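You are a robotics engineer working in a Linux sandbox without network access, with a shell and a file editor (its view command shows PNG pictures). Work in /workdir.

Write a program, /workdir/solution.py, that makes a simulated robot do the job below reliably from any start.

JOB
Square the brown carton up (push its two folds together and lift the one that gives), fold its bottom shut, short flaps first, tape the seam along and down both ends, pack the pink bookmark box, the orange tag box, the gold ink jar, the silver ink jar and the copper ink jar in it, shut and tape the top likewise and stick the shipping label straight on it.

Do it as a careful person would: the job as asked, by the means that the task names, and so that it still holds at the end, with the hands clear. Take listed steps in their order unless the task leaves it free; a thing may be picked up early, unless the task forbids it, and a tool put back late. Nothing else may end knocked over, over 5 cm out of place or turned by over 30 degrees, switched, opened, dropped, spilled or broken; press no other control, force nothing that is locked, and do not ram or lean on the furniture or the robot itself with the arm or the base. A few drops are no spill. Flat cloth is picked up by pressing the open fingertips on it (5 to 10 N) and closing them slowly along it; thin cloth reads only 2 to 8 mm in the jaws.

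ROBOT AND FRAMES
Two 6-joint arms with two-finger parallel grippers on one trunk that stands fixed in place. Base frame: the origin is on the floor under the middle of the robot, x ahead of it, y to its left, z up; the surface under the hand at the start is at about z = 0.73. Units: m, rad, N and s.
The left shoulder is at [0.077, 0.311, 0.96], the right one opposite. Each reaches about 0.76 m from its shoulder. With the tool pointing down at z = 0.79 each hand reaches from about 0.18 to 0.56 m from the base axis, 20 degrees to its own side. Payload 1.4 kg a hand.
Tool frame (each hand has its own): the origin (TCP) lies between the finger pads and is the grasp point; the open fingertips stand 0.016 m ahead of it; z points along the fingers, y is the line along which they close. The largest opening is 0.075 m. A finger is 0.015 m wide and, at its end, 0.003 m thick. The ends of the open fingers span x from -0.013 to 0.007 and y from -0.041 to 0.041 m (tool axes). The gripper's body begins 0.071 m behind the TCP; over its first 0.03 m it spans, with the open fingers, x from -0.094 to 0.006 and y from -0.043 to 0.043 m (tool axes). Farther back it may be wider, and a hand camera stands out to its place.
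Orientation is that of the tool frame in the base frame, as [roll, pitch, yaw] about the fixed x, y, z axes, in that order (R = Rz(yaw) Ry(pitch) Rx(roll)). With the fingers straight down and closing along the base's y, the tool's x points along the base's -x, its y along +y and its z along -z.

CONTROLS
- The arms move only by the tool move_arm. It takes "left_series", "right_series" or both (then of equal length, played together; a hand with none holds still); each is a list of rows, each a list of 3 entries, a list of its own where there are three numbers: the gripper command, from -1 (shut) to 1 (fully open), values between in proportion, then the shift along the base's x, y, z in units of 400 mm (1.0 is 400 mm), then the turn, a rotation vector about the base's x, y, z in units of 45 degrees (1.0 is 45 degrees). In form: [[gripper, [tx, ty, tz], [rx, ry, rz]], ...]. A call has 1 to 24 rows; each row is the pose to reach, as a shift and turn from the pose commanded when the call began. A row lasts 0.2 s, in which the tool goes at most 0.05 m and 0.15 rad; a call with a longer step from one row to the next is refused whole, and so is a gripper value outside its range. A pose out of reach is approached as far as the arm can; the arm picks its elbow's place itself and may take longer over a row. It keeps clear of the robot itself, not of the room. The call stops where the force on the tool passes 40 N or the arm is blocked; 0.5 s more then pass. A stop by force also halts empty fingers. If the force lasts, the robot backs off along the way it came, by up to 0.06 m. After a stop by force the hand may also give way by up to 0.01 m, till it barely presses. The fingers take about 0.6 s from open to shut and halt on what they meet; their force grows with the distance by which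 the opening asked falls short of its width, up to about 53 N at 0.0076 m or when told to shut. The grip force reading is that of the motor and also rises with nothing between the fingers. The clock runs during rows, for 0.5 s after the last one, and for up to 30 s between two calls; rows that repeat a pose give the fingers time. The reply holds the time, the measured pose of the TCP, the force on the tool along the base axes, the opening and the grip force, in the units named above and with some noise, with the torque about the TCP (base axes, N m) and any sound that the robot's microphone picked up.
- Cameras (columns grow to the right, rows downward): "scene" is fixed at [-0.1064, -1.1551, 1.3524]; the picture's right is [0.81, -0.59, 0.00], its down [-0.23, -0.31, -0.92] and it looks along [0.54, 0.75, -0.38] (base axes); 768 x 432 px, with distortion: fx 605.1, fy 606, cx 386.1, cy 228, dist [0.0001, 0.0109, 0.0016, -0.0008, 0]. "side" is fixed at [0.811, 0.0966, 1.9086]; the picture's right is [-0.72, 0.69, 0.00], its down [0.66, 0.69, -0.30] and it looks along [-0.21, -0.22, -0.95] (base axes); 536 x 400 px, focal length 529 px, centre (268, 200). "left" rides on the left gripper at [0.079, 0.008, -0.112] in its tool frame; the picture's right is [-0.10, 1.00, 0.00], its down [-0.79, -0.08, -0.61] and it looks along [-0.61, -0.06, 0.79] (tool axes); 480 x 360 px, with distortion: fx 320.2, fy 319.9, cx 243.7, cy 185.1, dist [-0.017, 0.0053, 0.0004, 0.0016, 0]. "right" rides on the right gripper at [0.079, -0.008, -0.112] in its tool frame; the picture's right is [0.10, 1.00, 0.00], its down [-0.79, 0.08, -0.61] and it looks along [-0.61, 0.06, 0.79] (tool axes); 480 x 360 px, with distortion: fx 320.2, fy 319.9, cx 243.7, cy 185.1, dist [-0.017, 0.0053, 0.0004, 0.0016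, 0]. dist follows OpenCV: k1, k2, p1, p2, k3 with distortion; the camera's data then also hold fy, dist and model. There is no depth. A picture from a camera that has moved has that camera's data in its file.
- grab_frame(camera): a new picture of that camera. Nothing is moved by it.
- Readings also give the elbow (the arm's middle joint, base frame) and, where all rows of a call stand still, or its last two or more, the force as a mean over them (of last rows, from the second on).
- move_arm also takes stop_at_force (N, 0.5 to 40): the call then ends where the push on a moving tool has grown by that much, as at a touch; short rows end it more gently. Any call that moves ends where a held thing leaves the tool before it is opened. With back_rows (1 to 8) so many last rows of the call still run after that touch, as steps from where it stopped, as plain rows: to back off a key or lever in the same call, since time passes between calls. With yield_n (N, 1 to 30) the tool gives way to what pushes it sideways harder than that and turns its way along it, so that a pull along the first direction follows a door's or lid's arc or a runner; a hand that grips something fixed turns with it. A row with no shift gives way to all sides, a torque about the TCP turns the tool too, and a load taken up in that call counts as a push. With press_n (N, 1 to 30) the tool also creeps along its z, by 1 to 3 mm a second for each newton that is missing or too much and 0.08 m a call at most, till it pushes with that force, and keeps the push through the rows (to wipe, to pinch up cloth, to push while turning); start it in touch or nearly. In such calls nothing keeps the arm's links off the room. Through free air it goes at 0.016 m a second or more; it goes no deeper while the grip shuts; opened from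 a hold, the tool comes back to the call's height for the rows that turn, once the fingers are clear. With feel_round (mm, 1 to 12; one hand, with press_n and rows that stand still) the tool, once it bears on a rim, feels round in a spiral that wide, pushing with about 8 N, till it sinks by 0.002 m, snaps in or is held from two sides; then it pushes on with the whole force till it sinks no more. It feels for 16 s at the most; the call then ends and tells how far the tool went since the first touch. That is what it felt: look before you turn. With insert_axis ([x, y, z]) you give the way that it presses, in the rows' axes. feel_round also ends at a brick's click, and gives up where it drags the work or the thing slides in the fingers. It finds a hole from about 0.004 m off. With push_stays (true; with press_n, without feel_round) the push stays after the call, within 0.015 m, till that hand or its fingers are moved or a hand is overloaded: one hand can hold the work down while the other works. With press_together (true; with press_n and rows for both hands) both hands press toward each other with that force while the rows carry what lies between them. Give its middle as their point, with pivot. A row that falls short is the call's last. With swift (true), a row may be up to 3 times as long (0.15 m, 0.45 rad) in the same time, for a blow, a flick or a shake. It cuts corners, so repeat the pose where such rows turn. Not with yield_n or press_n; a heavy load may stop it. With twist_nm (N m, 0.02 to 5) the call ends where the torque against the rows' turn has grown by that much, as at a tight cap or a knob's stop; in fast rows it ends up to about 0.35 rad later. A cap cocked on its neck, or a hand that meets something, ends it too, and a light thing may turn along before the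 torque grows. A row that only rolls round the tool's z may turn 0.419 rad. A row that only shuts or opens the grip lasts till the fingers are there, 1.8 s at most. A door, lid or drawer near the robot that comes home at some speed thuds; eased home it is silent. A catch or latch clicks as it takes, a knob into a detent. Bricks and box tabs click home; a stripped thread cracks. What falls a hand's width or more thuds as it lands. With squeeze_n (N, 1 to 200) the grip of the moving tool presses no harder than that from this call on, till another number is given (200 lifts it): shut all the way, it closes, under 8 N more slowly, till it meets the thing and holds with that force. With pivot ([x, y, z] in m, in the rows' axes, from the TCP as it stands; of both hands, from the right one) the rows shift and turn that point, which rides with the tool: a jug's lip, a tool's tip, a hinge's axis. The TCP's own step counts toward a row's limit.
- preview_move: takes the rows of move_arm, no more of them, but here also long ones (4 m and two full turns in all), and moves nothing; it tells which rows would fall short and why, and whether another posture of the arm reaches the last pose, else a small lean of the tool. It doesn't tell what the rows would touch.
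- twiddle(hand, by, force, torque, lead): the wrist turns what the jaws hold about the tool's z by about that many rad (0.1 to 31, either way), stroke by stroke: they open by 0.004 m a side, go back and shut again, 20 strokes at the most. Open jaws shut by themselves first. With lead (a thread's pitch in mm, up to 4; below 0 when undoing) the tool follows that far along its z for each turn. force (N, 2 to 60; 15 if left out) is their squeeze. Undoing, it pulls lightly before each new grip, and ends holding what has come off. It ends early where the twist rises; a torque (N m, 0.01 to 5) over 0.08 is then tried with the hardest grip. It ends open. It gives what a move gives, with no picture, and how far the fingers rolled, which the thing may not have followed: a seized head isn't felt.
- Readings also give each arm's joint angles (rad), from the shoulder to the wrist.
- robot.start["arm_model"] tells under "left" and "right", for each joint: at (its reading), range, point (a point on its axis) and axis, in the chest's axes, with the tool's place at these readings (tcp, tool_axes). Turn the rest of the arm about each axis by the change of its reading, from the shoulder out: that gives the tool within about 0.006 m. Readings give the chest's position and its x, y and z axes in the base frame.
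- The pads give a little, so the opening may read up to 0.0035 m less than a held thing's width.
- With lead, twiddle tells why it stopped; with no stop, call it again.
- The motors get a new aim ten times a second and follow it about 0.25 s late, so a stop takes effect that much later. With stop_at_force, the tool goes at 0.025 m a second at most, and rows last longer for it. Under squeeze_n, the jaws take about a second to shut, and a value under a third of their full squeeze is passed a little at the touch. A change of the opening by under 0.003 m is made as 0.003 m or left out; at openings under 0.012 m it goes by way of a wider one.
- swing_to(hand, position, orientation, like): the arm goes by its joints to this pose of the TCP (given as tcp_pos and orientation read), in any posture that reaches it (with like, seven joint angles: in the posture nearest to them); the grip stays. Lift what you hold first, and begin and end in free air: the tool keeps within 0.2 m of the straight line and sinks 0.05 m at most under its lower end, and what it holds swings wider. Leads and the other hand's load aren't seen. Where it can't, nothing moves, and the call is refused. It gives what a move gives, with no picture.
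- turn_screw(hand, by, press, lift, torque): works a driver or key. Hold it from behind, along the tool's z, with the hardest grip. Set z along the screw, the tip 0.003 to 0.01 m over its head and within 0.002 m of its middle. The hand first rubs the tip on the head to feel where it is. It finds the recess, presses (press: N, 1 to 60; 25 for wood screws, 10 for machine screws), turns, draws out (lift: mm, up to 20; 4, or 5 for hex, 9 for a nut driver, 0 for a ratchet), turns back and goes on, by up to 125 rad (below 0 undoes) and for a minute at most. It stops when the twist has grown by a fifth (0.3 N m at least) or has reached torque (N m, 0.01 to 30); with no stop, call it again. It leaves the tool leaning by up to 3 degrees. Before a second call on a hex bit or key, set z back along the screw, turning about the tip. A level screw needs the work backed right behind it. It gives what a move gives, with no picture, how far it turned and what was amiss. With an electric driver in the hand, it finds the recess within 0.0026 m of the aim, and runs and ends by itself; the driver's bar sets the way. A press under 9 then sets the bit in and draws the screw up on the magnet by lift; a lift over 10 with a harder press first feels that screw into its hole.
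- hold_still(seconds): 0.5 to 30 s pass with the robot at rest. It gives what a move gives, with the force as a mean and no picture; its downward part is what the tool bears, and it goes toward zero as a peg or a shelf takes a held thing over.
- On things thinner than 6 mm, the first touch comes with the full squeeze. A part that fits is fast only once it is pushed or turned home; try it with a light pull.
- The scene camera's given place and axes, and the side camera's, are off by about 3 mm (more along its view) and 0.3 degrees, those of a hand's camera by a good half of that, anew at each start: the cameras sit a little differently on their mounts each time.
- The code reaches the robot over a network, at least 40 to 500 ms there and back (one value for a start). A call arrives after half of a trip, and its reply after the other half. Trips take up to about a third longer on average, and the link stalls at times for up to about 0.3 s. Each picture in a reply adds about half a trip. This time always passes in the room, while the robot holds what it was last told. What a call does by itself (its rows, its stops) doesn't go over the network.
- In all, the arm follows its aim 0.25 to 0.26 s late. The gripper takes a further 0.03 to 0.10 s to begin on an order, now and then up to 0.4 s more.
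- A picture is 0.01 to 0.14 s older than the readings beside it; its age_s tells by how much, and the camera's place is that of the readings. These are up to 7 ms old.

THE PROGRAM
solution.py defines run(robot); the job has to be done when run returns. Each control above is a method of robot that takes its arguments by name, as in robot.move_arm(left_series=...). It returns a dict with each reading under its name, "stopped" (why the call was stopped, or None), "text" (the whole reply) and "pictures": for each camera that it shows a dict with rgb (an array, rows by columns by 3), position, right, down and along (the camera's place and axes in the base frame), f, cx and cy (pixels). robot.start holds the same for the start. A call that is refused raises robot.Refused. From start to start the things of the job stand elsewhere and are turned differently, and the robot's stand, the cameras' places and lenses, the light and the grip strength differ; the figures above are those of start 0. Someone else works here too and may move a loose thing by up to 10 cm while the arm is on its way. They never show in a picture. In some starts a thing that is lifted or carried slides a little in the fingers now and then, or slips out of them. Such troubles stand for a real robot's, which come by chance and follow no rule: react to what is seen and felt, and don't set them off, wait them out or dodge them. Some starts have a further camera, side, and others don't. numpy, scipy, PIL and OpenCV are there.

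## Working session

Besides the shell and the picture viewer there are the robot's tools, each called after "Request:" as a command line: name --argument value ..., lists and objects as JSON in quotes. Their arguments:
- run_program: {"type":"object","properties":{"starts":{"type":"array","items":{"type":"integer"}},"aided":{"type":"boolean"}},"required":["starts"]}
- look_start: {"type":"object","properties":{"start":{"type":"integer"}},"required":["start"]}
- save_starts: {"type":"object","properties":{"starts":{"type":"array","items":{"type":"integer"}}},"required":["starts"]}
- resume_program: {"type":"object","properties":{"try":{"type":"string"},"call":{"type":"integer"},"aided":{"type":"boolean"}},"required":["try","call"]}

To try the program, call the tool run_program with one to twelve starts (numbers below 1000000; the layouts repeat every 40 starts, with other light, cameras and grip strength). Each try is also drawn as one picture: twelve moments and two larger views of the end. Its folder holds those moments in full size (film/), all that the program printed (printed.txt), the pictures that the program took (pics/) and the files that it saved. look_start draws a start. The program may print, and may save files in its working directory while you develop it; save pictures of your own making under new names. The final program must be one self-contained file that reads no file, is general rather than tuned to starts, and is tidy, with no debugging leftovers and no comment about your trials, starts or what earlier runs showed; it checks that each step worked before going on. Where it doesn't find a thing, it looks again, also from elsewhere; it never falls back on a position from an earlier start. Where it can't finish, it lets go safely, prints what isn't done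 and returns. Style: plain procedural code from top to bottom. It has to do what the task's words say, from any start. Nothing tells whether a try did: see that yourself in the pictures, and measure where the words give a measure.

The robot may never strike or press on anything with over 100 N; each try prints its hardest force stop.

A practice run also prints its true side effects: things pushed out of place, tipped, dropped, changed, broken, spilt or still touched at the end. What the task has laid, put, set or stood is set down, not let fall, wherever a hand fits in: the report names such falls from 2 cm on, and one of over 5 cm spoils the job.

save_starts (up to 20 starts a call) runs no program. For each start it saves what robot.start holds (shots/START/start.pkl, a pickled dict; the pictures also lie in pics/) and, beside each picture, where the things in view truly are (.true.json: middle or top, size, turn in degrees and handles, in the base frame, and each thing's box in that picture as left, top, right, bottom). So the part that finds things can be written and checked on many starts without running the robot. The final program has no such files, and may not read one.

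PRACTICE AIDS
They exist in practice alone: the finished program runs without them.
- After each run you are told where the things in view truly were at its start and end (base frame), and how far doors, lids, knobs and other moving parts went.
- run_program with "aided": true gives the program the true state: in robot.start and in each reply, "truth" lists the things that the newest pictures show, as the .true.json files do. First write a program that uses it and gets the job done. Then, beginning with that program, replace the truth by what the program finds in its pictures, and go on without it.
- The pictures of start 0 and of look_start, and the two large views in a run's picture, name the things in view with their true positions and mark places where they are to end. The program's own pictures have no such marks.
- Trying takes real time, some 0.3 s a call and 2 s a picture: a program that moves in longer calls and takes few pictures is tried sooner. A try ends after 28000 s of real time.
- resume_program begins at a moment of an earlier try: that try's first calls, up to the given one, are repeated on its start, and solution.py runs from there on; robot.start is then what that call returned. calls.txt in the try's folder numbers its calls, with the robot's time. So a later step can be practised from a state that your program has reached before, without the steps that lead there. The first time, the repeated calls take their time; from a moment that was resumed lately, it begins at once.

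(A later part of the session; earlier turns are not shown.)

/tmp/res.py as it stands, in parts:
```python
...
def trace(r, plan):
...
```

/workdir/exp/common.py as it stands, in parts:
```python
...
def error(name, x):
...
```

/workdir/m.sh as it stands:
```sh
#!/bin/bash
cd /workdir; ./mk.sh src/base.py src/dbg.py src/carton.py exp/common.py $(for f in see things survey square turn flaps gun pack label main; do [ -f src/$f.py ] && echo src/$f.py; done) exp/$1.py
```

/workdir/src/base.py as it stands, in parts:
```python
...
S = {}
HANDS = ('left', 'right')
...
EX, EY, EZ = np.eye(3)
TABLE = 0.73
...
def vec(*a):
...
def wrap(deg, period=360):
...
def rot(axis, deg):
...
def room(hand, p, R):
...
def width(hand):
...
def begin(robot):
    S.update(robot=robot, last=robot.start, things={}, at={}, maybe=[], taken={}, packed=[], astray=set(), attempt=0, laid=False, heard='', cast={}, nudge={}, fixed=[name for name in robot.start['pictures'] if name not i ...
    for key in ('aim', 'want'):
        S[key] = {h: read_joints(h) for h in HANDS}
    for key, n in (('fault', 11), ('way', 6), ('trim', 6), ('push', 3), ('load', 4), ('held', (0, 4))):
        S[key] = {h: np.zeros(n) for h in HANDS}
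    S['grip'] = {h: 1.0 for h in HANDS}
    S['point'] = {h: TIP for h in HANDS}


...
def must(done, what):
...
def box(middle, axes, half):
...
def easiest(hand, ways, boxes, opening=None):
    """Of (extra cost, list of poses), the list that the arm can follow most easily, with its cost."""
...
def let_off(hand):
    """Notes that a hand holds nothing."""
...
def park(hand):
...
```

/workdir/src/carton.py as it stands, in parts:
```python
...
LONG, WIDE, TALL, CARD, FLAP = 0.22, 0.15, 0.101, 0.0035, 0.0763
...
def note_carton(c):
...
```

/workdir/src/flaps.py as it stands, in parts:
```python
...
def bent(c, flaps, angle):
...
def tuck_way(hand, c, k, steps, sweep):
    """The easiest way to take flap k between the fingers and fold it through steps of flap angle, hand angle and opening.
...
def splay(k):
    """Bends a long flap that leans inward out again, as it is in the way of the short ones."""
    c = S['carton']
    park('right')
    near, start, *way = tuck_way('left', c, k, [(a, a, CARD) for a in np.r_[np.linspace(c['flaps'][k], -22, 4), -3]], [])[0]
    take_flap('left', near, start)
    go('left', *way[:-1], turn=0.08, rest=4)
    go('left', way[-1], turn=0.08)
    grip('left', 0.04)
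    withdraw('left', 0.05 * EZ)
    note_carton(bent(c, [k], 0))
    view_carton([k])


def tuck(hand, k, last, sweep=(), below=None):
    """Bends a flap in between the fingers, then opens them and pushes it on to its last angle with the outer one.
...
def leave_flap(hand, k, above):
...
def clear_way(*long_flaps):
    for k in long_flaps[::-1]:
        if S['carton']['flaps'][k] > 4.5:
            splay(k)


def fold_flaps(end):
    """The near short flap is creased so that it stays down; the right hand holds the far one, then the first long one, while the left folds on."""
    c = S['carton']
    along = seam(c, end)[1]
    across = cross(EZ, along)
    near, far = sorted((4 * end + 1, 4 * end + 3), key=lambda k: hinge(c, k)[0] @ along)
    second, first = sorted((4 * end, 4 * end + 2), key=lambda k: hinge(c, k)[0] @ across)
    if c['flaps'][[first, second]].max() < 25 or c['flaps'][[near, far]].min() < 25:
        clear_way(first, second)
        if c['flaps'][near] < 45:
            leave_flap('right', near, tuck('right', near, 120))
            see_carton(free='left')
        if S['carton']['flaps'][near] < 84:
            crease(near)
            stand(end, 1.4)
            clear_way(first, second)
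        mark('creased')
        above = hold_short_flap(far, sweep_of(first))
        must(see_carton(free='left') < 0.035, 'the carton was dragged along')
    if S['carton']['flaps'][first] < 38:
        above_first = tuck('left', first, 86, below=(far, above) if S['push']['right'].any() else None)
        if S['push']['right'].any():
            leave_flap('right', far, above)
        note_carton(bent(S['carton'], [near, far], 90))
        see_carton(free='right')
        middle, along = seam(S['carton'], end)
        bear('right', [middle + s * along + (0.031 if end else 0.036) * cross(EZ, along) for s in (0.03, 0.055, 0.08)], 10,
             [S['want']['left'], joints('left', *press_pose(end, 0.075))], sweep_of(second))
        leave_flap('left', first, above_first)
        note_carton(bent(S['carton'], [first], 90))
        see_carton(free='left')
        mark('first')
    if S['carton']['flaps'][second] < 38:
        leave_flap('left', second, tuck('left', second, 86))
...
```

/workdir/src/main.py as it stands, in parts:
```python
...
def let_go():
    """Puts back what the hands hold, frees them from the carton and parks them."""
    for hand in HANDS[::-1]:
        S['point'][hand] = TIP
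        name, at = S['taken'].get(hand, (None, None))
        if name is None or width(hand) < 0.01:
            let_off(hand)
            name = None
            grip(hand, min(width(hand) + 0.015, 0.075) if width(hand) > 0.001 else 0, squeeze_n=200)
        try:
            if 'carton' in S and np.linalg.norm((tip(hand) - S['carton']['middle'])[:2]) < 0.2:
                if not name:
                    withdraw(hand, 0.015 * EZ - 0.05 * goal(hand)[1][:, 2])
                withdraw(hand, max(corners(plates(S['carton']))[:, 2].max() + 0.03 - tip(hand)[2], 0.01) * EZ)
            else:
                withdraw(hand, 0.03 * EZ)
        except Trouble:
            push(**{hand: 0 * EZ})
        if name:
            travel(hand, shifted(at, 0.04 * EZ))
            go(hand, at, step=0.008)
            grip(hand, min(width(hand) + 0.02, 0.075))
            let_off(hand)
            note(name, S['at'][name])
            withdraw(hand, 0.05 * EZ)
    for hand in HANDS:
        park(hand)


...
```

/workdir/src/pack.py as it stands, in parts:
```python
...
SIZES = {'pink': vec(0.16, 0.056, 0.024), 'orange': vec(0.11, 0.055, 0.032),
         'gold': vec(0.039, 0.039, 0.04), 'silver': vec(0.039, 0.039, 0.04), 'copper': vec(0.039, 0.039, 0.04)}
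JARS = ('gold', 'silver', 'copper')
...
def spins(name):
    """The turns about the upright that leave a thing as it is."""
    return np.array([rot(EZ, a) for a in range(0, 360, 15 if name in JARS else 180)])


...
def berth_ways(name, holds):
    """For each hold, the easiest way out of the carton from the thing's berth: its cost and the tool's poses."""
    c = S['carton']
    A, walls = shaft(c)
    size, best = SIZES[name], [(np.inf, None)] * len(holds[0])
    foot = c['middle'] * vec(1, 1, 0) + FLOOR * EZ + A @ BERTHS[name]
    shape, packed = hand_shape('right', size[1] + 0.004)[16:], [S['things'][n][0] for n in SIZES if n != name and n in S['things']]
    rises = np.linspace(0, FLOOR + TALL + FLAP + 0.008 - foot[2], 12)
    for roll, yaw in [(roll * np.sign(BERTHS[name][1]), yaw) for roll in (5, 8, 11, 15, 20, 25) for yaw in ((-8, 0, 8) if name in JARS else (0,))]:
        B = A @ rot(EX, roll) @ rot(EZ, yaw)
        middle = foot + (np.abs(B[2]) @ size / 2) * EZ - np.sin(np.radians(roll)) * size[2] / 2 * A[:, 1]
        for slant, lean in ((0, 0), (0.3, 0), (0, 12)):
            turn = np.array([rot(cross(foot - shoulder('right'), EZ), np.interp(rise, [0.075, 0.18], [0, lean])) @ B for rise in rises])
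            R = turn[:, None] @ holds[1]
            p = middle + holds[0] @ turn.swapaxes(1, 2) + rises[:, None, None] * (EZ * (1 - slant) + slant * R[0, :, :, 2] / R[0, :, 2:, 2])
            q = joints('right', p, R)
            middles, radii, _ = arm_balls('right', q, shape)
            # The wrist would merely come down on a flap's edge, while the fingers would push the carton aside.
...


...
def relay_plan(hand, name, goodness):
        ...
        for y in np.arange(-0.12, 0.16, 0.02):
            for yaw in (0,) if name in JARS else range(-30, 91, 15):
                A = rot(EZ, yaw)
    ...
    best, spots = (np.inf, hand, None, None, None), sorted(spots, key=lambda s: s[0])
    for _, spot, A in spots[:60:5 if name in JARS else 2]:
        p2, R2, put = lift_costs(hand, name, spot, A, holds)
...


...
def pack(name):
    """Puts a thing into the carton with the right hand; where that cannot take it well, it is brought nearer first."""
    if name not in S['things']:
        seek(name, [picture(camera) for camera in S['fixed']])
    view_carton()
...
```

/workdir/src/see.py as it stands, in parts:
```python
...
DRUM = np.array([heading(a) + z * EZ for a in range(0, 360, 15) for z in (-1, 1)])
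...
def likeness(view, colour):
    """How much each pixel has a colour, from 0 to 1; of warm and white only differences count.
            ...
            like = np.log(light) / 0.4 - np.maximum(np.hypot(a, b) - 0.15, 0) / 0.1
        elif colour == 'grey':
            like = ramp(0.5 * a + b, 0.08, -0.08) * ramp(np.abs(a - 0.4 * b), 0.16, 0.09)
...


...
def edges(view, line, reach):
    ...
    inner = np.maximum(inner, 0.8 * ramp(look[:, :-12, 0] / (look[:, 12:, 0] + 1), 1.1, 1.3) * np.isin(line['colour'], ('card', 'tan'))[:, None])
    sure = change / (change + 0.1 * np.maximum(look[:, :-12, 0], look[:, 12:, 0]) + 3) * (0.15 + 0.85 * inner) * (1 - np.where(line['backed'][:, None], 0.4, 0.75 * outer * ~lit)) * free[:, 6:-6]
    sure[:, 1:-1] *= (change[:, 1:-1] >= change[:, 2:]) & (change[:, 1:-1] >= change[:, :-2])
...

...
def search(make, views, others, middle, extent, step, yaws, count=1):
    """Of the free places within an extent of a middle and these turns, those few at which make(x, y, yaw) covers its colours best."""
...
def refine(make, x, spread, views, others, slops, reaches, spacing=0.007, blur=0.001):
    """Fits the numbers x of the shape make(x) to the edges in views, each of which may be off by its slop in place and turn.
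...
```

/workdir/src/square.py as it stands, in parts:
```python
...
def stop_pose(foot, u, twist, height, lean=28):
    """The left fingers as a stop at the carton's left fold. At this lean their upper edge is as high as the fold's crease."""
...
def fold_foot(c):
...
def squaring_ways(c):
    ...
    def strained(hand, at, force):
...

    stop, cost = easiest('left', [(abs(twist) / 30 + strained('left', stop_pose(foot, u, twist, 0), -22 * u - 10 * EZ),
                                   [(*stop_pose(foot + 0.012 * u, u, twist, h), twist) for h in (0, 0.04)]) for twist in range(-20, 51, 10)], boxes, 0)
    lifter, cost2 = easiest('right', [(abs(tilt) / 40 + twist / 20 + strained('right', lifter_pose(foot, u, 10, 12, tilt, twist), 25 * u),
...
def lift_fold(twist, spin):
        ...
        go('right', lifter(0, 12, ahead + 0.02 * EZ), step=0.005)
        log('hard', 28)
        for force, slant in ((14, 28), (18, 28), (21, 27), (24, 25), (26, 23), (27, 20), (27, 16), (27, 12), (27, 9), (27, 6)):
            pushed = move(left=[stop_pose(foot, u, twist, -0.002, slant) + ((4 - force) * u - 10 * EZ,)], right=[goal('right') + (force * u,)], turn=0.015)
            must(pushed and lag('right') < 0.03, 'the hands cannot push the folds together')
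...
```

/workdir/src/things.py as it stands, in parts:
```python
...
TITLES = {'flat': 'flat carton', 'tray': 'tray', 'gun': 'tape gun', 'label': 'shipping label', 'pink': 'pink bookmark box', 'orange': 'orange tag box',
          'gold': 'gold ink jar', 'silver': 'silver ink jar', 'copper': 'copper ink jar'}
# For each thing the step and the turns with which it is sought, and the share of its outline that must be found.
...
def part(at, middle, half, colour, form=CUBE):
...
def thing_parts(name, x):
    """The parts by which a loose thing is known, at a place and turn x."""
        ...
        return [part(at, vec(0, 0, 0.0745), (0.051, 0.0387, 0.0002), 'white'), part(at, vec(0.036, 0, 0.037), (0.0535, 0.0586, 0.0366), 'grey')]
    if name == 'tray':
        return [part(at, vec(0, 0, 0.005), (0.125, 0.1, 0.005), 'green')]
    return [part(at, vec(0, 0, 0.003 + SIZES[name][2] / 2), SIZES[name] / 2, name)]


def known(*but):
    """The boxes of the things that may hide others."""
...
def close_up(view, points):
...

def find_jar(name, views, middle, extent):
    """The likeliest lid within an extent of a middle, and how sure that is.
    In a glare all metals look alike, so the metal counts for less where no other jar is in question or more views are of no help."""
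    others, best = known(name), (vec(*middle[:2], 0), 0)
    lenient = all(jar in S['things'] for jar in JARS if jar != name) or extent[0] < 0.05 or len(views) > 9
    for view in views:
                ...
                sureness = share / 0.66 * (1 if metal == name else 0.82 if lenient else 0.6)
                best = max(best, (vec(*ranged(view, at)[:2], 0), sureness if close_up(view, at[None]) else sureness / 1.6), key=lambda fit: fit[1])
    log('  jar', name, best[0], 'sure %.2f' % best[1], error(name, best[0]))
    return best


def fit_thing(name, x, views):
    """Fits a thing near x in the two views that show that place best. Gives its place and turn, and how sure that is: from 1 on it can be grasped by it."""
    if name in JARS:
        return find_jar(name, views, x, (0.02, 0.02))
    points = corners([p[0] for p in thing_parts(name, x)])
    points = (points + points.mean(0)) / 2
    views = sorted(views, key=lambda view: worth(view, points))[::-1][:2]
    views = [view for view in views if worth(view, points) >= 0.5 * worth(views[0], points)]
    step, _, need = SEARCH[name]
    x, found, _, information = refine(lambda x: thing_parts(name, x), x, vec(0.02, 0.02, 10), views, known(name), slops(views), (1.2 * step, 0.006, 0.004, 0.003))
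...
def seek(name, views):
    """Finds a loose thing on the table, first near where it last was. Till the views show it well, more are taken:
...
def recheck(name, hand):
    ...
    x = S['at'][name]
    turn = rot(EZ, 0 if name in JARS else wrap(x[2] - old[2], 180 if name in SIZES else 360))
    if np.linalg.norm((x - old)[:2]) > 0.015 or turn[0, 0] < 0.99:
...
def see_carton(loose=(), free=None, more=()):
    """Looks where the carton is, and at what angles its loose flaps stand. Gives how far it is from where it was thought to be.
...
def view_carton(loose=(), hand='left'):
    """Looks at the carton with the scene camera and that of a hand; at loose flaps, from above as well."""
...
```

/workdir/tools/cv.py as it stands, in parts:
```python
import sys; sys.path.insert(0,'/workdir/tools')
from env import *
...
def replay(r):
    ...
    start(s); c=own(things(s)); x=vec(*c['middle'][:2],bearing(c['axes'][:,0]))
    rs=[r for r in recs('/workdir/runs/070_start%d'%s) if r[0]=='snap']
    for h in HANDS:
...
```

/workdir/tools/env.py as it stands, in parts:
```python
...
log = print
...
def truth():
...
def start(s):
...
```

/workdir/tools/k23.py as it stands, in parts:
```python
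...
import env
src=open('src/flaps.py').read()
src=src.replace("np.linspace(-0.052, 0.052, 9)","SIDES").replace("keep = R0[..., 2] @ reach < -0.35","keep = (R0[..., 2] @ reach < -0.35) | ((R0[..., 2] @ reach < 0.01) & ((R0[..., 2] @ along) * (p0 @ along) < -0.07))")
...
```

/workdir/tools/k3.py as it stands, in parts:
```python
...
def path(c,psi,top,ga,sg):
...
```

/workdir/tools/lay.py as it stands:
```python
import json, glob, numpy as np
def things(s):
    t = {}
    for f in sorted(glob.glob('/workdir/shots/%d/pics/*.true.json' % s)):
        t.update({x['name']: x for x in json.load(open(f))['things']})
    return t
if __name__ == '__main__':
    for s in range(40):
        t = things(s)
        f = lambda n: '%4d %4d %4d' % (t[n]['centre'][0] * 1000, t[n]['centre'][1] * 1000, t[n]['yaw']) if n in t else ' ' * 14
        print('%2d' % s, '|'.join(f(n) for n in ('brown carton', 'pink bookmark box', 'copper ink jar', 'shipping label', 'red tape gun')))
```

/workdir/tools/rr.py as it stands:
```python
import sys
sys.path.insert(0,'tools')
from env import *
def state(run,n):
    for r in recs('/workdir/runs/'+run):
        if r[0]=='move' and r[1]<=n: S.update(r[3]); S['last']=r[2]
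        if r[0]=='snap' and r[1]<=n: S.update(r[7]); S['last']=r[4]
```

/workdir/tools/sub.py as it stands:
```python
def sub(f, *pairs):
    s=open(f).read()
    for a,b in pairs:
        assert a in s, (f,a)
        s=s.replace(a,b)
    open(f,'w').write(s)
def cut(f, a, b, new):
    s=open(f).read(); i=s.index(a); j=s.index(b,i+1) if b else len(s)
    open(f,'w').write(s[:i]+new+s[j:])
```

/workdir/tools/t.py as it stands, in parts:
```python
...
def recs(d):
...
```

```bash
cd /workdir && python3 - <<'E'
exec(open('tools/sub.py').read())
sub('src/flaps.py',
("""    c = S['carton']
    park('right')
    near, start, *way = tuck_way('left', c, k, [(a, a, CARD) for a in np.r_[np.linspace(c['flaps'][k], -22, 4), -3]], [])[0]""",
"""    c = S['carton']
    park('right')
    past = np.clip(-14 - 0.8 * c['flaps'][k], -42, -22)
    near, start, *way = tuck_way('left', c, k, [(a, a, CARD) for a in np.r_[np.linspace(c['flaps'][k], past, 5), -3]], [])[0]"""),
("""    note_carton(bent(c, [k], 0))
    view_carton([k])""","""    note_carton(bent(c, [k], 0))
    view_carton([k] + [short for short in (k // 4 * 4 + 1, k // 4 * 4 + 3) if c['flaps'][short] >= 25])"""),
("""    for k in long_flaps[::-1]:
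        if S['carton']['flaps'][k] > 4.5:
            splay(k)""","""    for k, most in [(k, most) for most in (4.5, 7) for k in long_flaps[::-1]]:
        if S['carton']['flaps'][k] > most:
            splay(k)"""),
("""    if c['flaps'][[first, second]].max() < 25 or c['flaps'][[near, far]].min() < 25:
        clear_way(first, second)
        if c['flaps'][near] < 45:""","""    if c['flaps'][first] < 36 or c['flaps'][[near, far]].min() < 25:
        clear_way(first, second)
        if S['carton']['flaps'][near] < 45:"""),
("""    if S['carton']['flaps'][first] < 38:
        above_first = tuck('left', first, 86, below=(far, above) if S['push']['right'].any() else None)
        if S['push']['right'].any():
            leave_flap('right', far, above)
        note_carton(bent(S['carton'], [near, far], 90))
        see_carton(free='right')
""","""        above_first = tuck('left', first, 86, below=(far, above))
        if S['push']['right'].any():
            leave_flap('right', far, above)
        note_carton(bent(S['carton'], [near, far], 90))
        if see_carton(free='right') > 0.015:
            see_carton([first], 'right')
            must(S['carton']['flaps'][first] > 50, 'the first long flap has jammed')
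"""))
sub('src/see.py',
("""        elif colour == 'grey':""","""        elif colour == 'any':
            like = 0 * light
        elif colour == 'grey':"""),
("""    sure = change / (change""","""    inner[line['colour'] == 'any'] = 1
    sure = change / (change"""))
sub('src/things.py',
("""    if name == 'tray':
        return [part(at, vec(0, 0, 0.005), (0.125, 0.1, 0.005), 'green')]
""","""    if name == 'tray':
        return [part(at, vec(0, 0, 0.005), (0.125, 0.1, 0.005), 'green')]
    if name == 'lying':
        return [(box(at[0] + 0.022 * EZ, at[1] @ rot(EY, 90), (0.019, 0.019, 0.0195)), 'any', DRUM)]
"""),
("""def find_jar(name, views, middle, extent):
    \"\"\"The likeliest lid within an extent of a middle, and how sure that is.
    In a glare all metals look alike, so the metal counts for less where no other jar is in question or more views are of no help.\"\"\"
    others, best = known(name), (vec(*middle[:2], 0), 0)
""","""def upright_jar(name):
    return name in JARS and name not in S['lying']


def fit_lying(view, at, others):
    \"\"\"The place and turn of a jar that would lie on its side about at a point, and how sure that is.\"\"\"
    fits = [refine(lambda x: thing_parts('lying', x), vec(*at[:2], yaw), vec(0.01, 0.01, 12), [view], others, [(0.0005, 0.001)], (0.008, 0.004, 0.002), 0.003)
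            for yaw in range(0, 180, 30)]
    x, found = max(fits, key=lambda fit: fit[1])[:2]
    return x, found / 0.62


def find_jar(name, views, middle, extent):
    \"\"\"The likeliest lid within an extent of a middle, and how sure that is. A jar that has slipped and shows no lid may lie on its side.
    In a glare all metals look alike, so the metal counts for less where no other jar is in question or more views are of no help.\"\"\"
    others, best, traces = known(name), (vec(*middle[:2], 0), 0), [(0.5, middle)] * (name in S['lying'])
"""),
("""key=lambda fit: fit[1])
    log('  jar', name, best[0], 'sure %.2f' % best[1], error(name, best[0]))
    return best
""","""key=lambda fit: fit[1])
                traces.append((share, at))
    log('  jar', name, best[0], 'sure %.2f' % best[1], error(name, best[0]))
    if best[1] >= 1:
        S['lying'].discard(name)
    elif name in S['slipped']:
        for _, at in sorted(traces, key=lambda trace: -trace[0])[:3]:
            lying = fit_lying(views[-1], at, others) if close_up(views[-1], vec(*at[:2], TABLE + 0.02)[None]) else best
            log('  lying', lying[0], 'sure %.2f' % lying[1], error(name, lying[0]))
            if lying[1] >= 1:
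                S['lying'].add(name)
                return lying
    return best
"""),
("rot(EZ, 0 if name in JARS else wrap(x[2] - old[2], 180 if name in SIZES else 360))","rot(EZ, 0 if upright_jar(name) else wrap(x[2] - old[2], 90 if name in JARS else 180 if name in SIZES else 360))"))
sub('src/pack.py',
("range(0, 360, 15 if name in JARS else 180)","range(0, 360, 15 if upright_jar(name) else 180)"),
("for yaw in (0,) if name in JARS else range(-30, 91, 15):","for yaw in (0,) if upright_jar(name) else range(-30, 91, 15):"),
("spots[:60:5 if name in JARS else 2]","spots[:60:5 if upright_jar(name) else 2]"),
("""    if name not in S['things']:
        seek(""","""    if name not in S['things']:
        seek("""))
sub('src/main.py',
("""        if name is None or width(hand) < 0.01:
            let_off(hand)""","""        if name is None or width(hand) < 0.01:
            S['slipped'].add(name)
            let_off(hand)"""))
sub('src/base.py',
("""    S.update(robot=robot, last=robot.start, things={}, at={}, maybe=[], taken={}, packed=[], astray=set(), attempt=0, laid=False, heard='', cast={}, nudge={}, fixed=[name for name in robot.start['pictures'] if name not in HANDS])
""","""    S.update(robot=robot, last=robot.start, fixed=[name for name in robot.start['pictures'] if name not in HANDS], cast={}, nudge={})
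    S.update(things={}, at={}, maybe=[], taken={}, packed=[], slipped=set(), lying=set(), astray=set(), attempt=0, laid=False, heard='')
"""))
E
grep -n "S\['packed'\]\|S\['taken'\]\|let_off" src/*.py | cut -c1-140
cat > /tmp/l.py <<'E'
import sys,glob; sys.path.insert(0,'/workdir/tools')
from cv import *
g=likeness.__globals__; g['log']=quiet
for run,a,b in (('127_start421',641,720),('123_start356',690,760)):
    for r in recs('/workdir/runs/'+run):
        if r[0]=='snap' and a<r[1]<b and r[2] in HANDS:
            v=replay(r); S['slipped']={'silver'}; S['lying']=set(); S['things'].pop('silver',None)
            t=truth().get('silver ink jar'); t0=time.time()
            x,s=find_jar('silver',[v],vec(0.5,-0.18),(0.32,0.62))
            f=fit_lying(v,vec(*t['centre'])+0.004,known('silver')) if t else None
            print(r[1],r[2],x.round(3),'%.2f'%s,S['lying'],t and (t['centre'][:2],t['yaw'],t['tilt']),f and (f[0].round(3),round(f[1],2)),'%.1fs'%(time.time()-t0))
        if r[1]>b: break
E
OMP_NUM_THREADS=1 python3 /tmp/l.py
```

```text
src/base.py:532:        if arrived and (hand in S['astray'] or (lag(hand) > 0.008 and hand not in S['taken'])):
src/base.py:569:    if hand in S['taken']:
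src/base.py:577:def let_off(hand):
src/base.py:580:    S['taken'].pop(hand, None)
src/gun.py:45:    S['hold'], S['taken']['right'] = beyond((np.zeros(3), np.eye(3)), gun_hold(side, slant)), ('gun', start)
src/gun.py:61:    let_off('right')
src/label.py:92:    let_off('left')
src/main.py:9:        name, at = S['taken'].get(hand, (None, None))
src/main.py:12:            let_off(hand)
src/main.py:28:            let_off(hand)
src/main.py:65:        if S['taken']:
src/pack.py:134:    S['load'][hand], S['taken'][hand] = vec(0, 0, 0.016, 0.8), (name, at)
src/pack.py:144:    let_off(hand)
src/pack.py:189:    S['packed'].append(name)
src/turn.py:50:    return [c] + [state(i / count, 0 if S['packed'] else 0.018) for i in range(count + 1)] + [state(1, 0)]
src/turn.py:84:    must(grip('right', 0, rows=4, squeeze_n=50 if S['packed'] else 15) > 0.001, 'the fingers missed the flap')
645 left [0.571 0.08  0.   ] 0.63 set() ([0.433, 0.045], 133.0, 90) (array([  0.431,   0.049, 124.199]), np.float64(0.87)) 0.2s
647 left [0.517 0.043 0.   ] 0.84 set() ([0.433, 0.045], 133.0, 90) (array([ 0.429,  0.049, 43.112]), np.float64(1.18)) 0.3s
650 left [ 0.429  0.046 42.341] 1.33 {'silver'} ([0.433, 0.045], 133.0, 90) (array([ 0.429,  0.046, 45.085]), np.float64(1.33)) 0.2s
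653 left [0.517 0.044 0.   ] 0.82 set() ([0.433, 0.045], 133.0, 90) (array([ 0.43 ,  0.049, 43.204]), np.float64(1.2)) 0.2s
655 left [ 0.5  -0.18  0.  ] 0.00 set() ([0.433, 0.045], 133.0, 90) (array([0.437, 0.049, 0.   ]), np.float64(0.0)) 0.1s
658 left [0.517 0.044 0.   ] 0.83 set() ([0.433, 0.045], 133.0, 90) (array([ 0.43 ,  0.049, 42.314]), np.float64(1.13)) 0.2s
661 left [0.507 0.05  0.   ] 0.72 set() ([0.433, 0.045], 133.0, 90) (array([  0.433,   0.042, 136.457]), np.float64(0.96)) 0.2s
663 left [0.424 0.049 0.   ] 0.81 set() ([0.433, 0.045], 133.0, 90) (array([ 0.433,  0.046, 84.057]), np.float64(0.63)) 0.2s
666 right [0.576 0.01  0.   ] 0.62 set() ([0.433, 0.045], 133.0, 90) (array([0.437, 0.049, 0.   ]), np.float64(0.0)) 0.1s
670 left [ 0.428  0.047 42.104] 1.29 {'silver'} ([0.433, 0.045], 133.0, 90) (array([ 0.428,  0.047, 41.43 ]), np.float64(0.98)) 0.2s
675 right [0.399 0.013 0.   ] 1.06 set() ([0.433, 0.045], 133.0, 90) (array([ 0.435,  0.041, 91.892]), np.float64(0.88)) 0.1s
678 left [0.411 0.056 0.   ] 0.84 set() ([0.433, 0.045], 133.0, 90) (array([ 0.436,  0.05 , 29.549]), np.float64(0.52)) 0.2s
684 right [0.523 0.034 0.   ] 0.51 set() ([0.433, 0.045], 133.0, 90) (array([ 0.43 ,  0.044, 40.998]), np.float64(1.4)) 0.1s
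690 left [ 0.421  0.041 42.043] 1.11 {'silver'} ([0.433, 0.045], 133.0, 90) (array([  0.433,   0.049, 126.584]), np.float64(0.94)) 0.1s
692 left [0.421 0.04  0.   ] 0.80 set() ([0.433, 0.045], 133.0, 90) (array([  0.435,   0.048, 126.397]), np.float64(0.74)) 0.2s
695 left [0.408 0.056 0.   ] 0.86 set() ([0.433, 0.045], 133.0, 90) (array([ 0.435,  0.05 , 30.992]), np.float64(0.71)) 0.2s
698 left [0.513 0.043 0.   ] 0.90 set() ([0.433, 0.045], 133.0, 90) (array([ 0.428,  0.048, 40.72 ]), np.float64(0.89)) 0.3s
700 left [0.403 0.056 0.   ] 0.83 set() ([0.433, 0.045], 133.0, 90) (array([ 0.429,  0.05 , 40.49 ]), np.float64(0.88)) 0.2s
702 left [0.525 0.044 0.   ] 0.85 set() ([0.433, 0.045], 133.0, 90) (array([ 0.43 ,  0.048, 45.461]), np.float64(1.25)) 0.2s
704 right [ 0.5  -0.18  0.  ] 0.00 set() ([0.433, 0.045], 133.0, 90) (array([0.437, 0.049, 0.   ]), np.float64(0.0)) 0.1s
706 left [ 0.429  0.048 53.355] 1.00 {'silver'} ([0.433, 0.045], 133.0, 90) (array([ 0.43 ,  0.047, 42.24 ]), np.float64(1.35)) 0.1s
708 left [ 0.5  -0.18  0.  ] 0.00 set() ([0.433, 0.045], 133.0, 90) (array([0.437, 0.049, 0.   ]), np.float64(0.0)) 0.1s
710 left [ 0.429  0.049 41.864] 1.24 {'silver'} ([0.433, 0.045], 133.0, 90) (array([ 0.43 ,  0.049, 41.507]), np.float64(1.16)) 0.2s
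713 right [ 0.5  -0.18  0.  ] 0.00 set() ([0.433, 0.045], 133.0, 90) (array([0.437, 0.049, 0.   ]), np.float64(0.0)) 0.1s
715 left [0.516 0.044 0.   ] 0.80 set() ([0.433, 0.045], 133.0, 90) (array([  0.431,   0.05 , 129.785]), np.float64(0.97)) 0.2s
718 right [ 0.5  -0.18  0.  ] 0.00 set() ([0.433, 0.045], 133.0, 90) (array([0.437, 0.049, 0.   ]), np.float64(0.0)) 0.1s
697 left [ 0.5  -0.18  0.  ] 0.00 set() ([0.585, 0.025], 80.0, 90) (array([ 0.589,  0.028, 87.336]), np.float64(1.06)) 0.1s
699 left [ 0.585  0.023 -9.537] 1.20 {'silver'} ([0.585, 0.025], 80.0, 90) (array([0.586, 0.03 , 0.223]), np.float64(0.92)) 0.2s
702 left [ 0.587  0.028 -2.339] 1.29 {'silver'} ([0.585, 0.025], 80.0, 90) (array([ 0.587,  0.028, -2.355]), np.float64(1.26)) 0.2s
705 left [ 0.586  0.021 -9.939] 1.24 {'silver'} ([0.585, 0.025], 80.0, 90) (array([ 0.592,  0.03 , 88.158]), np.float64(1.09)) 0.2s
707 left [0.584 0.028 0.289] 1.03 {'silver'} ([0.585, 0.025], 80.0, 90) (array([ 0.59 ,  0.03 , 56.885]), np.float64(0.95)) 0.2s
710 left [ 0.587  0.023 -9.786] 1.26 {'silver'} ([0.585, 0.025], 80.0, 90) (array([  0.586,   0.025, 162.202]), np.float64(1.0)) 0.2s
712 left [ 0.543  0.031 57.865] 1.05 {'silver'} ([0.585, 0.025], 80.0, 90) (array([ 0.583,  0.022, -7.161]), np.float64(1.18)) 0.2s
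714 left [ 0.586  0.029 -1.387] 1.11 {'silver'} ([0.585, 0.025], 80.0, 90) (array([ 0.586,  0.029, -1.726]), np.float64(1.05)) 0.2s
717 right [ 0.5  -0.18  0.  ] 0.00 set() ([0.585, 0.025], 80.0, 90) (array([0.589, 0.029, 0.   ]), np.float64(0.0)) 0.1s
721 left [  0.586   0.021 164.638] 1.22 {'silver'} ([0.585, 0.025], 80.0, 90) (array([ 0.592,  0.03 , 87.867]), np.float64(0.98)) 0.2s
723 right [ 0.5  -0.18  0.  ] 0.00 set() ([0.585, 0.025], 80.0, 90) (array([0.589, 0.029, 0.   ]), np.float64(0.0)) 0.1s
726 left [ 0.586  0.021 -9.104] 1.24 {'silver'} ([0.585, 0.025], 80.0, 90) (array([ 0.592,  0.03 , 90.174]), np.float64(1.0)) 0.2s
729 right [ 0.5  -0.18  0.  ] 0.00 set() ([0.585, 0.025], 80.0, 90) (array([0.589, 0.029, 0.   ]), np.float64(0.0)) 0.1s
731 left [0.586 0.03  1.306] 1.06 {'silver'} ([0.585, 0.025], 80.0, 90) (array([0.586, 0.029, 1.298]), np.float64(1.11)) 0.2s
741 left [ 0.375  0.106 89.309] 1.02 {'silver'} ([0.585, 0.025], 80.0, 90) (array([ 0.585,  0.028, -0.714]), np.float64(0.98)) 0.2s
743 left [ 0.586  0.023 -9.268] 1.20 {'silver'} ([0.585, 0.025], 80.0, 90) (array([0.586, 0.027, 3.516]), np.float64(0.76)) 0.2s
746 left [ 0.587  0.028 -1.221] 1.11 {'silver'} ([0.585, 0.025], 80.0, 90) (array([ 0.587,  0.028, -1.342]), np.float64(1.09)) 0.1s
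749 left [  0.586   0.021 -10.235] 1.24 {'silver'} ([0.585, 0.025], 80.0, 90) (array([ 0.586,  0.028, 26.786]), np.float64(0.96)) 0.1s
751 left [0.585 0.029 0.   ] 0.80 set() ([0.585, 0.025], 80.0, 90) (array([ 0.587,  0.029, 94.327]), np.float64(0.89)) 0.1s
753 left [  0.586   0.023 166.188] 1.20 {'silver'} ([0.585, 0.025], 80.0, 90) (array([ 0.592,  0.031, 86.16 ]), np.float64(0.89)) 0.1s
755 left [ 0.539  0.03  91.288] 1.13 {'silver'} ([0.585, 0.025], 80.0, 90) (array([ 0.583,  0.022, -7.092]), np.float64(1.17)) 0.2s
757 left [0.588 0.035 0.   ] 0.93 set() ([0.585, 0.025], 80.0, 90) (array([  0.591,   0.028, 159.275]), np.float64(0.96)) 0.2s
759 right [ 0.5  -0.18  0.  ] 0.00 set() ([0.585, 0.025], 80.0, 90) (array([0.589, 0.029, 0.   ]), np.float64(0.0)) 0.1s
```

```bash
cd /workdir && python3 - <<'E'
exec(open('tools/sub.py').read())
cut('src/things.py',"    elif name in S['slipped']:","    return best\n\n\ndef fit_thing","""    elif name in S['slipped']:
        near = [at for _, at in sorted(traces, key=lambda trace: -trace[0]) if close_up(views[-1], vec(*at[:2], TABLE + 0.02)[None])]
        lying = max([(best[0], 0)] + [fit_lying(views[-1], at, others) for at in near[:4]], key=lambda fit: fit[1])
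        log('  lying', lying[0], 'sure %.2f' % lying[1], error(name, lying[0]))
        if lying[1] >= 1:
            S['lying'].add(name)
            return lying
""")
sub('src/things.py',("return x, found / 0.62","return x, found / 0.66"))
E
sed -n '/^def find_jar/,/^def fit_thing/p' src/things.py; ./m.sh full; OMP_NUM_THREADS=1 LIM=12 timeout 200 python3 tools/dry.py 6 2>&1 | tail -5
```

```text
def find_jar(name, views, middle, extent):
    """The likeliest lid within an extent of a middle, and how sure that is. A jar that has slipped and shows no lid may lie on its side.
    In a glare all metals look alike, so the metal counts for less where no other jar is in question or more views are of no help."""
    others, best, traces = known(name), (vec(*middle[:2], 0), 0), [(0.5, middle)] * (name in S['lying'])
    lenient = all(jar in S['things'] for jar in JARS if jar != name) or extent[0] < 0.05 or len(views) > 9
    for view in views:
        for at, share, metal in lids(view):
            if np.all(np.abs(at[:2] - middle[:2]) < extent) and gaps(at - 0.03 * EZ, others) > 0.012 and in_sight(view, at[None], others)[0]:
                sureness = share / 0.66 * (1 if metal == name else 0.82 if lenient else 0.6)
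                best = max(best, (vec(*ranged(view, at)[:2], 0), sureness if close_up(view, at[None]) else sureness / 1.6), key=lambda fit: fit[1])
                traces.append((share, at))
    log('  jar', name, best[0], 'sure %.2f' % best[1], error(name, best[0]))
    if best[1] >= 1:
        S['lying'].discard(name)
    elif name in S['slipped']:
        near = [at for _, at in sorted(traces, key=lambda trace: -trace[0]) if close_up(views[-1], vec(*at[:2], TABLE + 0.02)[None])]
        lying = max([(best[0], 0)] + [fit_lying(views[-1], at, others) for at in near[:4]], key=lambda fit: fit[1])
        log('  lying', lying[0], 'sure %.2f' % lying[1], error(name, lying[0]))
        if lying[1] >= 1:
            S['lying'].add(name)
            return lying
    return best


def fit_thing(name, x, views):
 6 39c 79s 2s  | lift_f0l:q3 0.01 While squaring the carton up: a pose is out of the left arm's reach. 
```

```bash
cd /workdir && cat tools/dry.py | head -70; cat > /tmp/rm.py <<'E'
exec(open('tools/rr.py').read())
import glob,re
for d in sorted(glob.glob('runs/12[347]_start*')):
    L=open(d+'/log.txt').read().split('\n')
    i=[i for i,l in enumerate(L) if l.startswith('hard')]
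    if not i: continue
    i=i[0]; n=int(re.search(r'#(\d+)',L[i-1]).group(1)); tw=int([x for x in L[:i] if x.startswith('square ')][-1].split()[1])
    for r in recs(d):
        if r[0]=='move' and r[1]==n: S.update(r[3]); S['last']=r[2]; break
    c=S['carton']; u=c['axes'][:,0]; foot=fold_foot(c)+0.012*u
    print(d[5:],tw,foot[:2].round(3),[round(float(room('left',*stop_pose(foot,u,tw,-0.002,s))),2) for s in (28,20,16,12,9,6)])
E
python3 /tmp/rm.py | sort -t[ -k3 | awk '{print}' | head -40
```

```text
"""dry.py layouts...: plays solution.py with an ideal arm and ideal eyes to find errors and reach problems"""
import sys, os, pickle, copy, io, re, time, numpy as np, contextlib
from scipy.spatial.transform import Rotation as Ro
sys.path.insert(0, '/workdir/tools')
os.makedirs('/tmp/dry%d'%os.getpid(), exist_ok=True); os.chdir('/tmp/dry%d'%os.getpid())
from lay import things
LAY=pickle.load(open('/workdir/v/layouts.pkl','rb')); FA=pickle.load(open('/workdir/v/faults.pkl','rb'))
class Robot:
    class Refused(Exception): pass
    def __init__(s, n):
        s.start = pickle.load(open('/workdir/shots/%d/start.pkl' % n, 'rb')); s.n = 0
        s.now = copy.deepcopy({k: v for k, v in s.start.items() if k != 'pictures'})
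    def reply(s):
        s.n += 1
        return dict(s.now, stopped=None, text='', pictures={})
    def move_arm(s, **k):
        s.now=dict(s.now)
        for h in ('left', 'right'):
            rows = k.get(h + '_series')
            if not rows: continue
            assert 1 <= len(rows) <= 24
            p,R=G['forward'](h,G['S']['want'][h]); s.now[h+'_tcp_pos']=list(p); s.now[h+'_orientation']=list(Ro.from_matrix(R).as_euler('xyz'))
            s.now[h + '_gripper_width'] = max(s.w, (rows[-1][0] + 1) * .0375); n = len(rows)
        s.now['t'] += .2 * n + .5
        return s.reply()
    def swing_to(s, **k): return s.reply()
    def hold_still(s, seconds): return s.reply()
    def grab_frame(s, camera): return dict(s.reply(), pictures={camera: s.start['pictures']['scene']})
def one(n, show):
    global G
    G={}; exec(compile(open(os.environ.get('SOL','/workdir/solution.py')).read(),'solution.py','exec'),G); S=G['S']; r=Robot(n); r.w=.003; L=LAY[n]; lines=[]
    G['log']=lambda *a: lines.append(' '.join(map(str,a))); G['trace']=G['mark']=G['dump']=lambda *a: None
    def survey():
        S['fault']=FA[n]
        for h in G['HANDS']: G['park'](h)
        G['note_carton'](G['flat_carton'](L['flat']))
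        for k in ('tray','gun','label','pink','orange','gold','silver','copper'): G['note'](k,L[k])
        S['edge'],S['home']=L['edge'],L['gun']; S['own']=S['carton']
        G['fence']()
    G['STEPS'][0]=('survey',survey,())
    G['picture']=lambda name: None
    G['fit_flat']=lambda views: (S['carton'], 0.9)
    def see(loose=(),free=None,more=()):
        if not S['taken']: r.w=.003
        G['note_carton'](G['level'](S['carton'])); return 0
    G['flap_angle']=lambda c,k,v: c['flaps'][k]
    G['see_carton']=see; G['tape_shows']=lambda *a: True; G['label_in']=lambda v,p,a:(1,(p,a))
    def recheck(name,hand): r.w=.0218 if name=='gun' else G['SIZES'][name][1]-.001; return np.zeros(3),np.eye(3)
    G['recheck']=recheck; G['seek']=lambda name,views: G['note'](name,S['at'][name]); G['fit_thing']=lambda name,x,views,rise=0:(x,2)
    lo=G['let_off']
    def let_off(h): lo(h); r.w=.003
    G['let_off']=let_off
    rt=G['roller_to']
    def roller_to(place,lean,force,**kw):
        d=rt(place,lean,force,**kw); f=np.linalg.norm(force)
        if min(abs(f-2.5),abs(f-4))<.01:
            S['creep']=S.get('creep',0)+1
            if S['creep']%6==0: return d+.016*force/f
        return d
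    G['roller_to']=roller_to; G['TRIES']=1; G['label_held']=lambda: True
    pl=G['play']; tight={}
    def play(plan,**o):
        f=sys._getframe(1); names=[]
        while f: names.append(f.f_code.co_name); f=f.f_back
        names=[x for x in names if x not in ('move','go','stay','settle','grip','push','press','roller_to','roll_face','round_edge','<genexpr>','<listcomp>','lift_off','withdraw')]
        if names[0]!='travel':
            for h,path in plan.items():
                q=np.array([q for q,_ in path]); sl=G['slack'](q); key=names[0][:6]+str(int(bool(S['packed'])))+h[0]
                if sl.min()<tight.get(key,(9,))[0]:
                    qq=q[sl.argmin()]; tight[key]=(sl.min(),np.minimum(np.minimum(qq-G['LOW'],G['HIGH']-qq),[9,9,qq[2]-.45,9,9,9]).argmin()+1)
127_start418 0 [ 0.43  -0.079] [0.28, -0.0, -0.24, -0.29, -0.34, -0.39]
127_start421 10 [ 0.436 -0.065] [0.46, 0.24, 0.06, -0.24, -0.29, -0.35]
123_start356 0 [ 0.456 -0.04 ] [0.47, 0.33, 0.24, 0.1, -0.07, -0.25]
123_start357 0 [ 0.451 -0.042] [0.47, 0.37, 0.31, 0.22, 0.14, 0.01]
124_start400 10 [ 0.45  -0.054] [0.51, 0.32, 0.19, -0.02, -0.26, -0.31]
124_start407 10 [ 0.448 -0.044] [0.51, 0.35, 0.24, 0.07, -0.22, -0.27]
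123_start362 0 [ 0.438 -0.019] [0.51, 0.41, 0.35, 0.26, 0.19, 0.09]
123_start358 20 [ 0.475 -0.046] [0.54, 0.31, 0.14, -0.24, -0.3, -0.37]
123_start361 10 [ 0.438 -0.054] [0.57, 0.39, 0.27, 0.08, -0.22, -0.28]
124_start404 0 [ 0.424 -0.045] [0.57, 0.45, 0.38, 0.29, 0.2, 0.09]
123_start359 0 [ 0.419 -0.037] [0.57, 0.46, 0.38, 0.29, 0.2, 0.09]
123_start352 20 [ 0.43  -0.092] [0.62, 0.39, 0.22, -0.11, -0.29, -0.36]
127_start416 0 [ 0.441 -0.027] [0.65, 0.55, 0.48, 0.39, 0.32, 0.23]
127_start430 0 [0.431 0.007] [0.66, 0.59, 0.54, 0.49, 0.44, 0.38]
127_start429 0 [ 0.365 -0.142] [0.69, 0.46, 0.31, 0.07, -0.25, -0.33]
127_start417 0 [ 0.362 -0.13 ] [0.73, 0.56, 0.44, 0.3, 0.15, -0.13]
124_start412 0 [0.456 0.038] [0.74, 0.69, 0.65, 0.61, 0.57, 0.53]
124_start411 0 [ 0.38  -0.112] [0.77, 0.6, 0.49, 0.36, 0.24, 0.06]
124_start405 0 [ 0.395 -0.036] [0.78, 0.68, 0.61, 0.54, 0.47, 0.4]
123_start354 0 [ 0.357 -0.137] [0.82, 0.63, 0.51, 0.36, 0.21, -0.04]
123_start355 0 [ 0.4   -0.052] [0.82, 0.7, 0.63, 0.55, 0.48, 0.4]
123_start373 -10 [ 0.397 -0.066] [0.82, 0.72, 0.66, 0.59, 0.52, 0.45]
127_start415 10 [ 0.419 -0.039] [0.83, 0.7, 0.63, 0.54, 0.47, 0.38]
127_start423 10 [ 0.394 -0.093] [0.89, 0.71, 0.61, 0.48, 0.37, 0.22]
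124_start410 0 [ 0.396 -0.036] [0.89, 0.79, 0.73, 0.66, 0.6, 0.54]
123_start366 40 [ 0.431 -0.054] [0.89, 0.89, 0.84, 0.71, 0.6, 0.47]
124_start408 0 [ 0.396 -0.009] [0.95, 0.84, 0.78, 0.72, 0.67, 0.62]
127_start419 0 [ 0.418 -0.009] [0.95, 0.86, 0.81, 0.75, 0.7, 0.65]
123_start353 0 [0.379 0.035] [1.06, 1.01, 0.95, 0.89, 0.85, 0.8]
124_start393 0 [0.377 0.03 ] [1.07, 1.0, 0.94, 0.88, 0.83, 0.79]
124_start394 10 [ 0.337 -0.141] [1.08, 0.89, 0.78, 0.65, 0.54, 0.4]
127_start422 0 [0.39  0.003] [1.09, 0.99, 0.93, 0.87, 0.82, 0.77]
127_start414 0 [0.381 0.021] [1.09, 1.03, 0.97, 0.91, 0.87, 0.82]
124_start406 0 [ 0.353 -0.077] [1.1, 0.97, 0.89, 0.8, 0.73, 0.65]
124_start409 0 [ 0.382 -0.003] [1.11, 1.05, 0.98, 0.92, 0.86, 0.81]
```

```bash
cd /workdir && python3 - <<'E'
exec(open('tools/sub.py').read())
sub('src/square.py',
("""        log('hard', 28)
""","""        flattest = min([28] + [slant for slant in range(6, 28) if room('left', *stop_pose(foot, u, twist, -0.002, slant)) > 0.08])
        log('hard', flattest)
"""),
("stop_pose(foot, u, twist, -0.002, slant) + ((4 - force)","stop_pose(foot, u, twist, -0.002, max(slant, flattest)) + ((4 - force)"),
("""    stop, cost = easiest('left', [(abs(twist) / 30 + strained('left', stop_pose(foot, u, twist, 0), -22 * u - 10 * EZ),
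""","""    def cramped(twist):
        return 5 * (S['attempt'] > 0 and c['opened'] < 8 and room('left', *stop_pose(foot + 0.012 * u, u, twist, 0, 9)) < 0.1)

    stop, cost = easiest('left', [(abs(twist) / 30 + strained('left', stop_pose(foot, u, twist, 0), -22 * u - 10 * EZ) + cramped(twist),
"""),
("""and the best leans of the two hands for it.\"\"\"""","""and the best leans of the two hands for it.
    After a failure, the left arm should have room to rock its stop all the way.\"\"\""""))
E
./m.sh full; OMP_NUM_THREADS=1 LIM=12 timeout 250 python3 tools/dry.py 6 26 2>&1 | tail -5
```

```text
 6 572c 1184s 29s  | lift_f0l:q3 0.08  
26 617c 1288s 35s  |   
```

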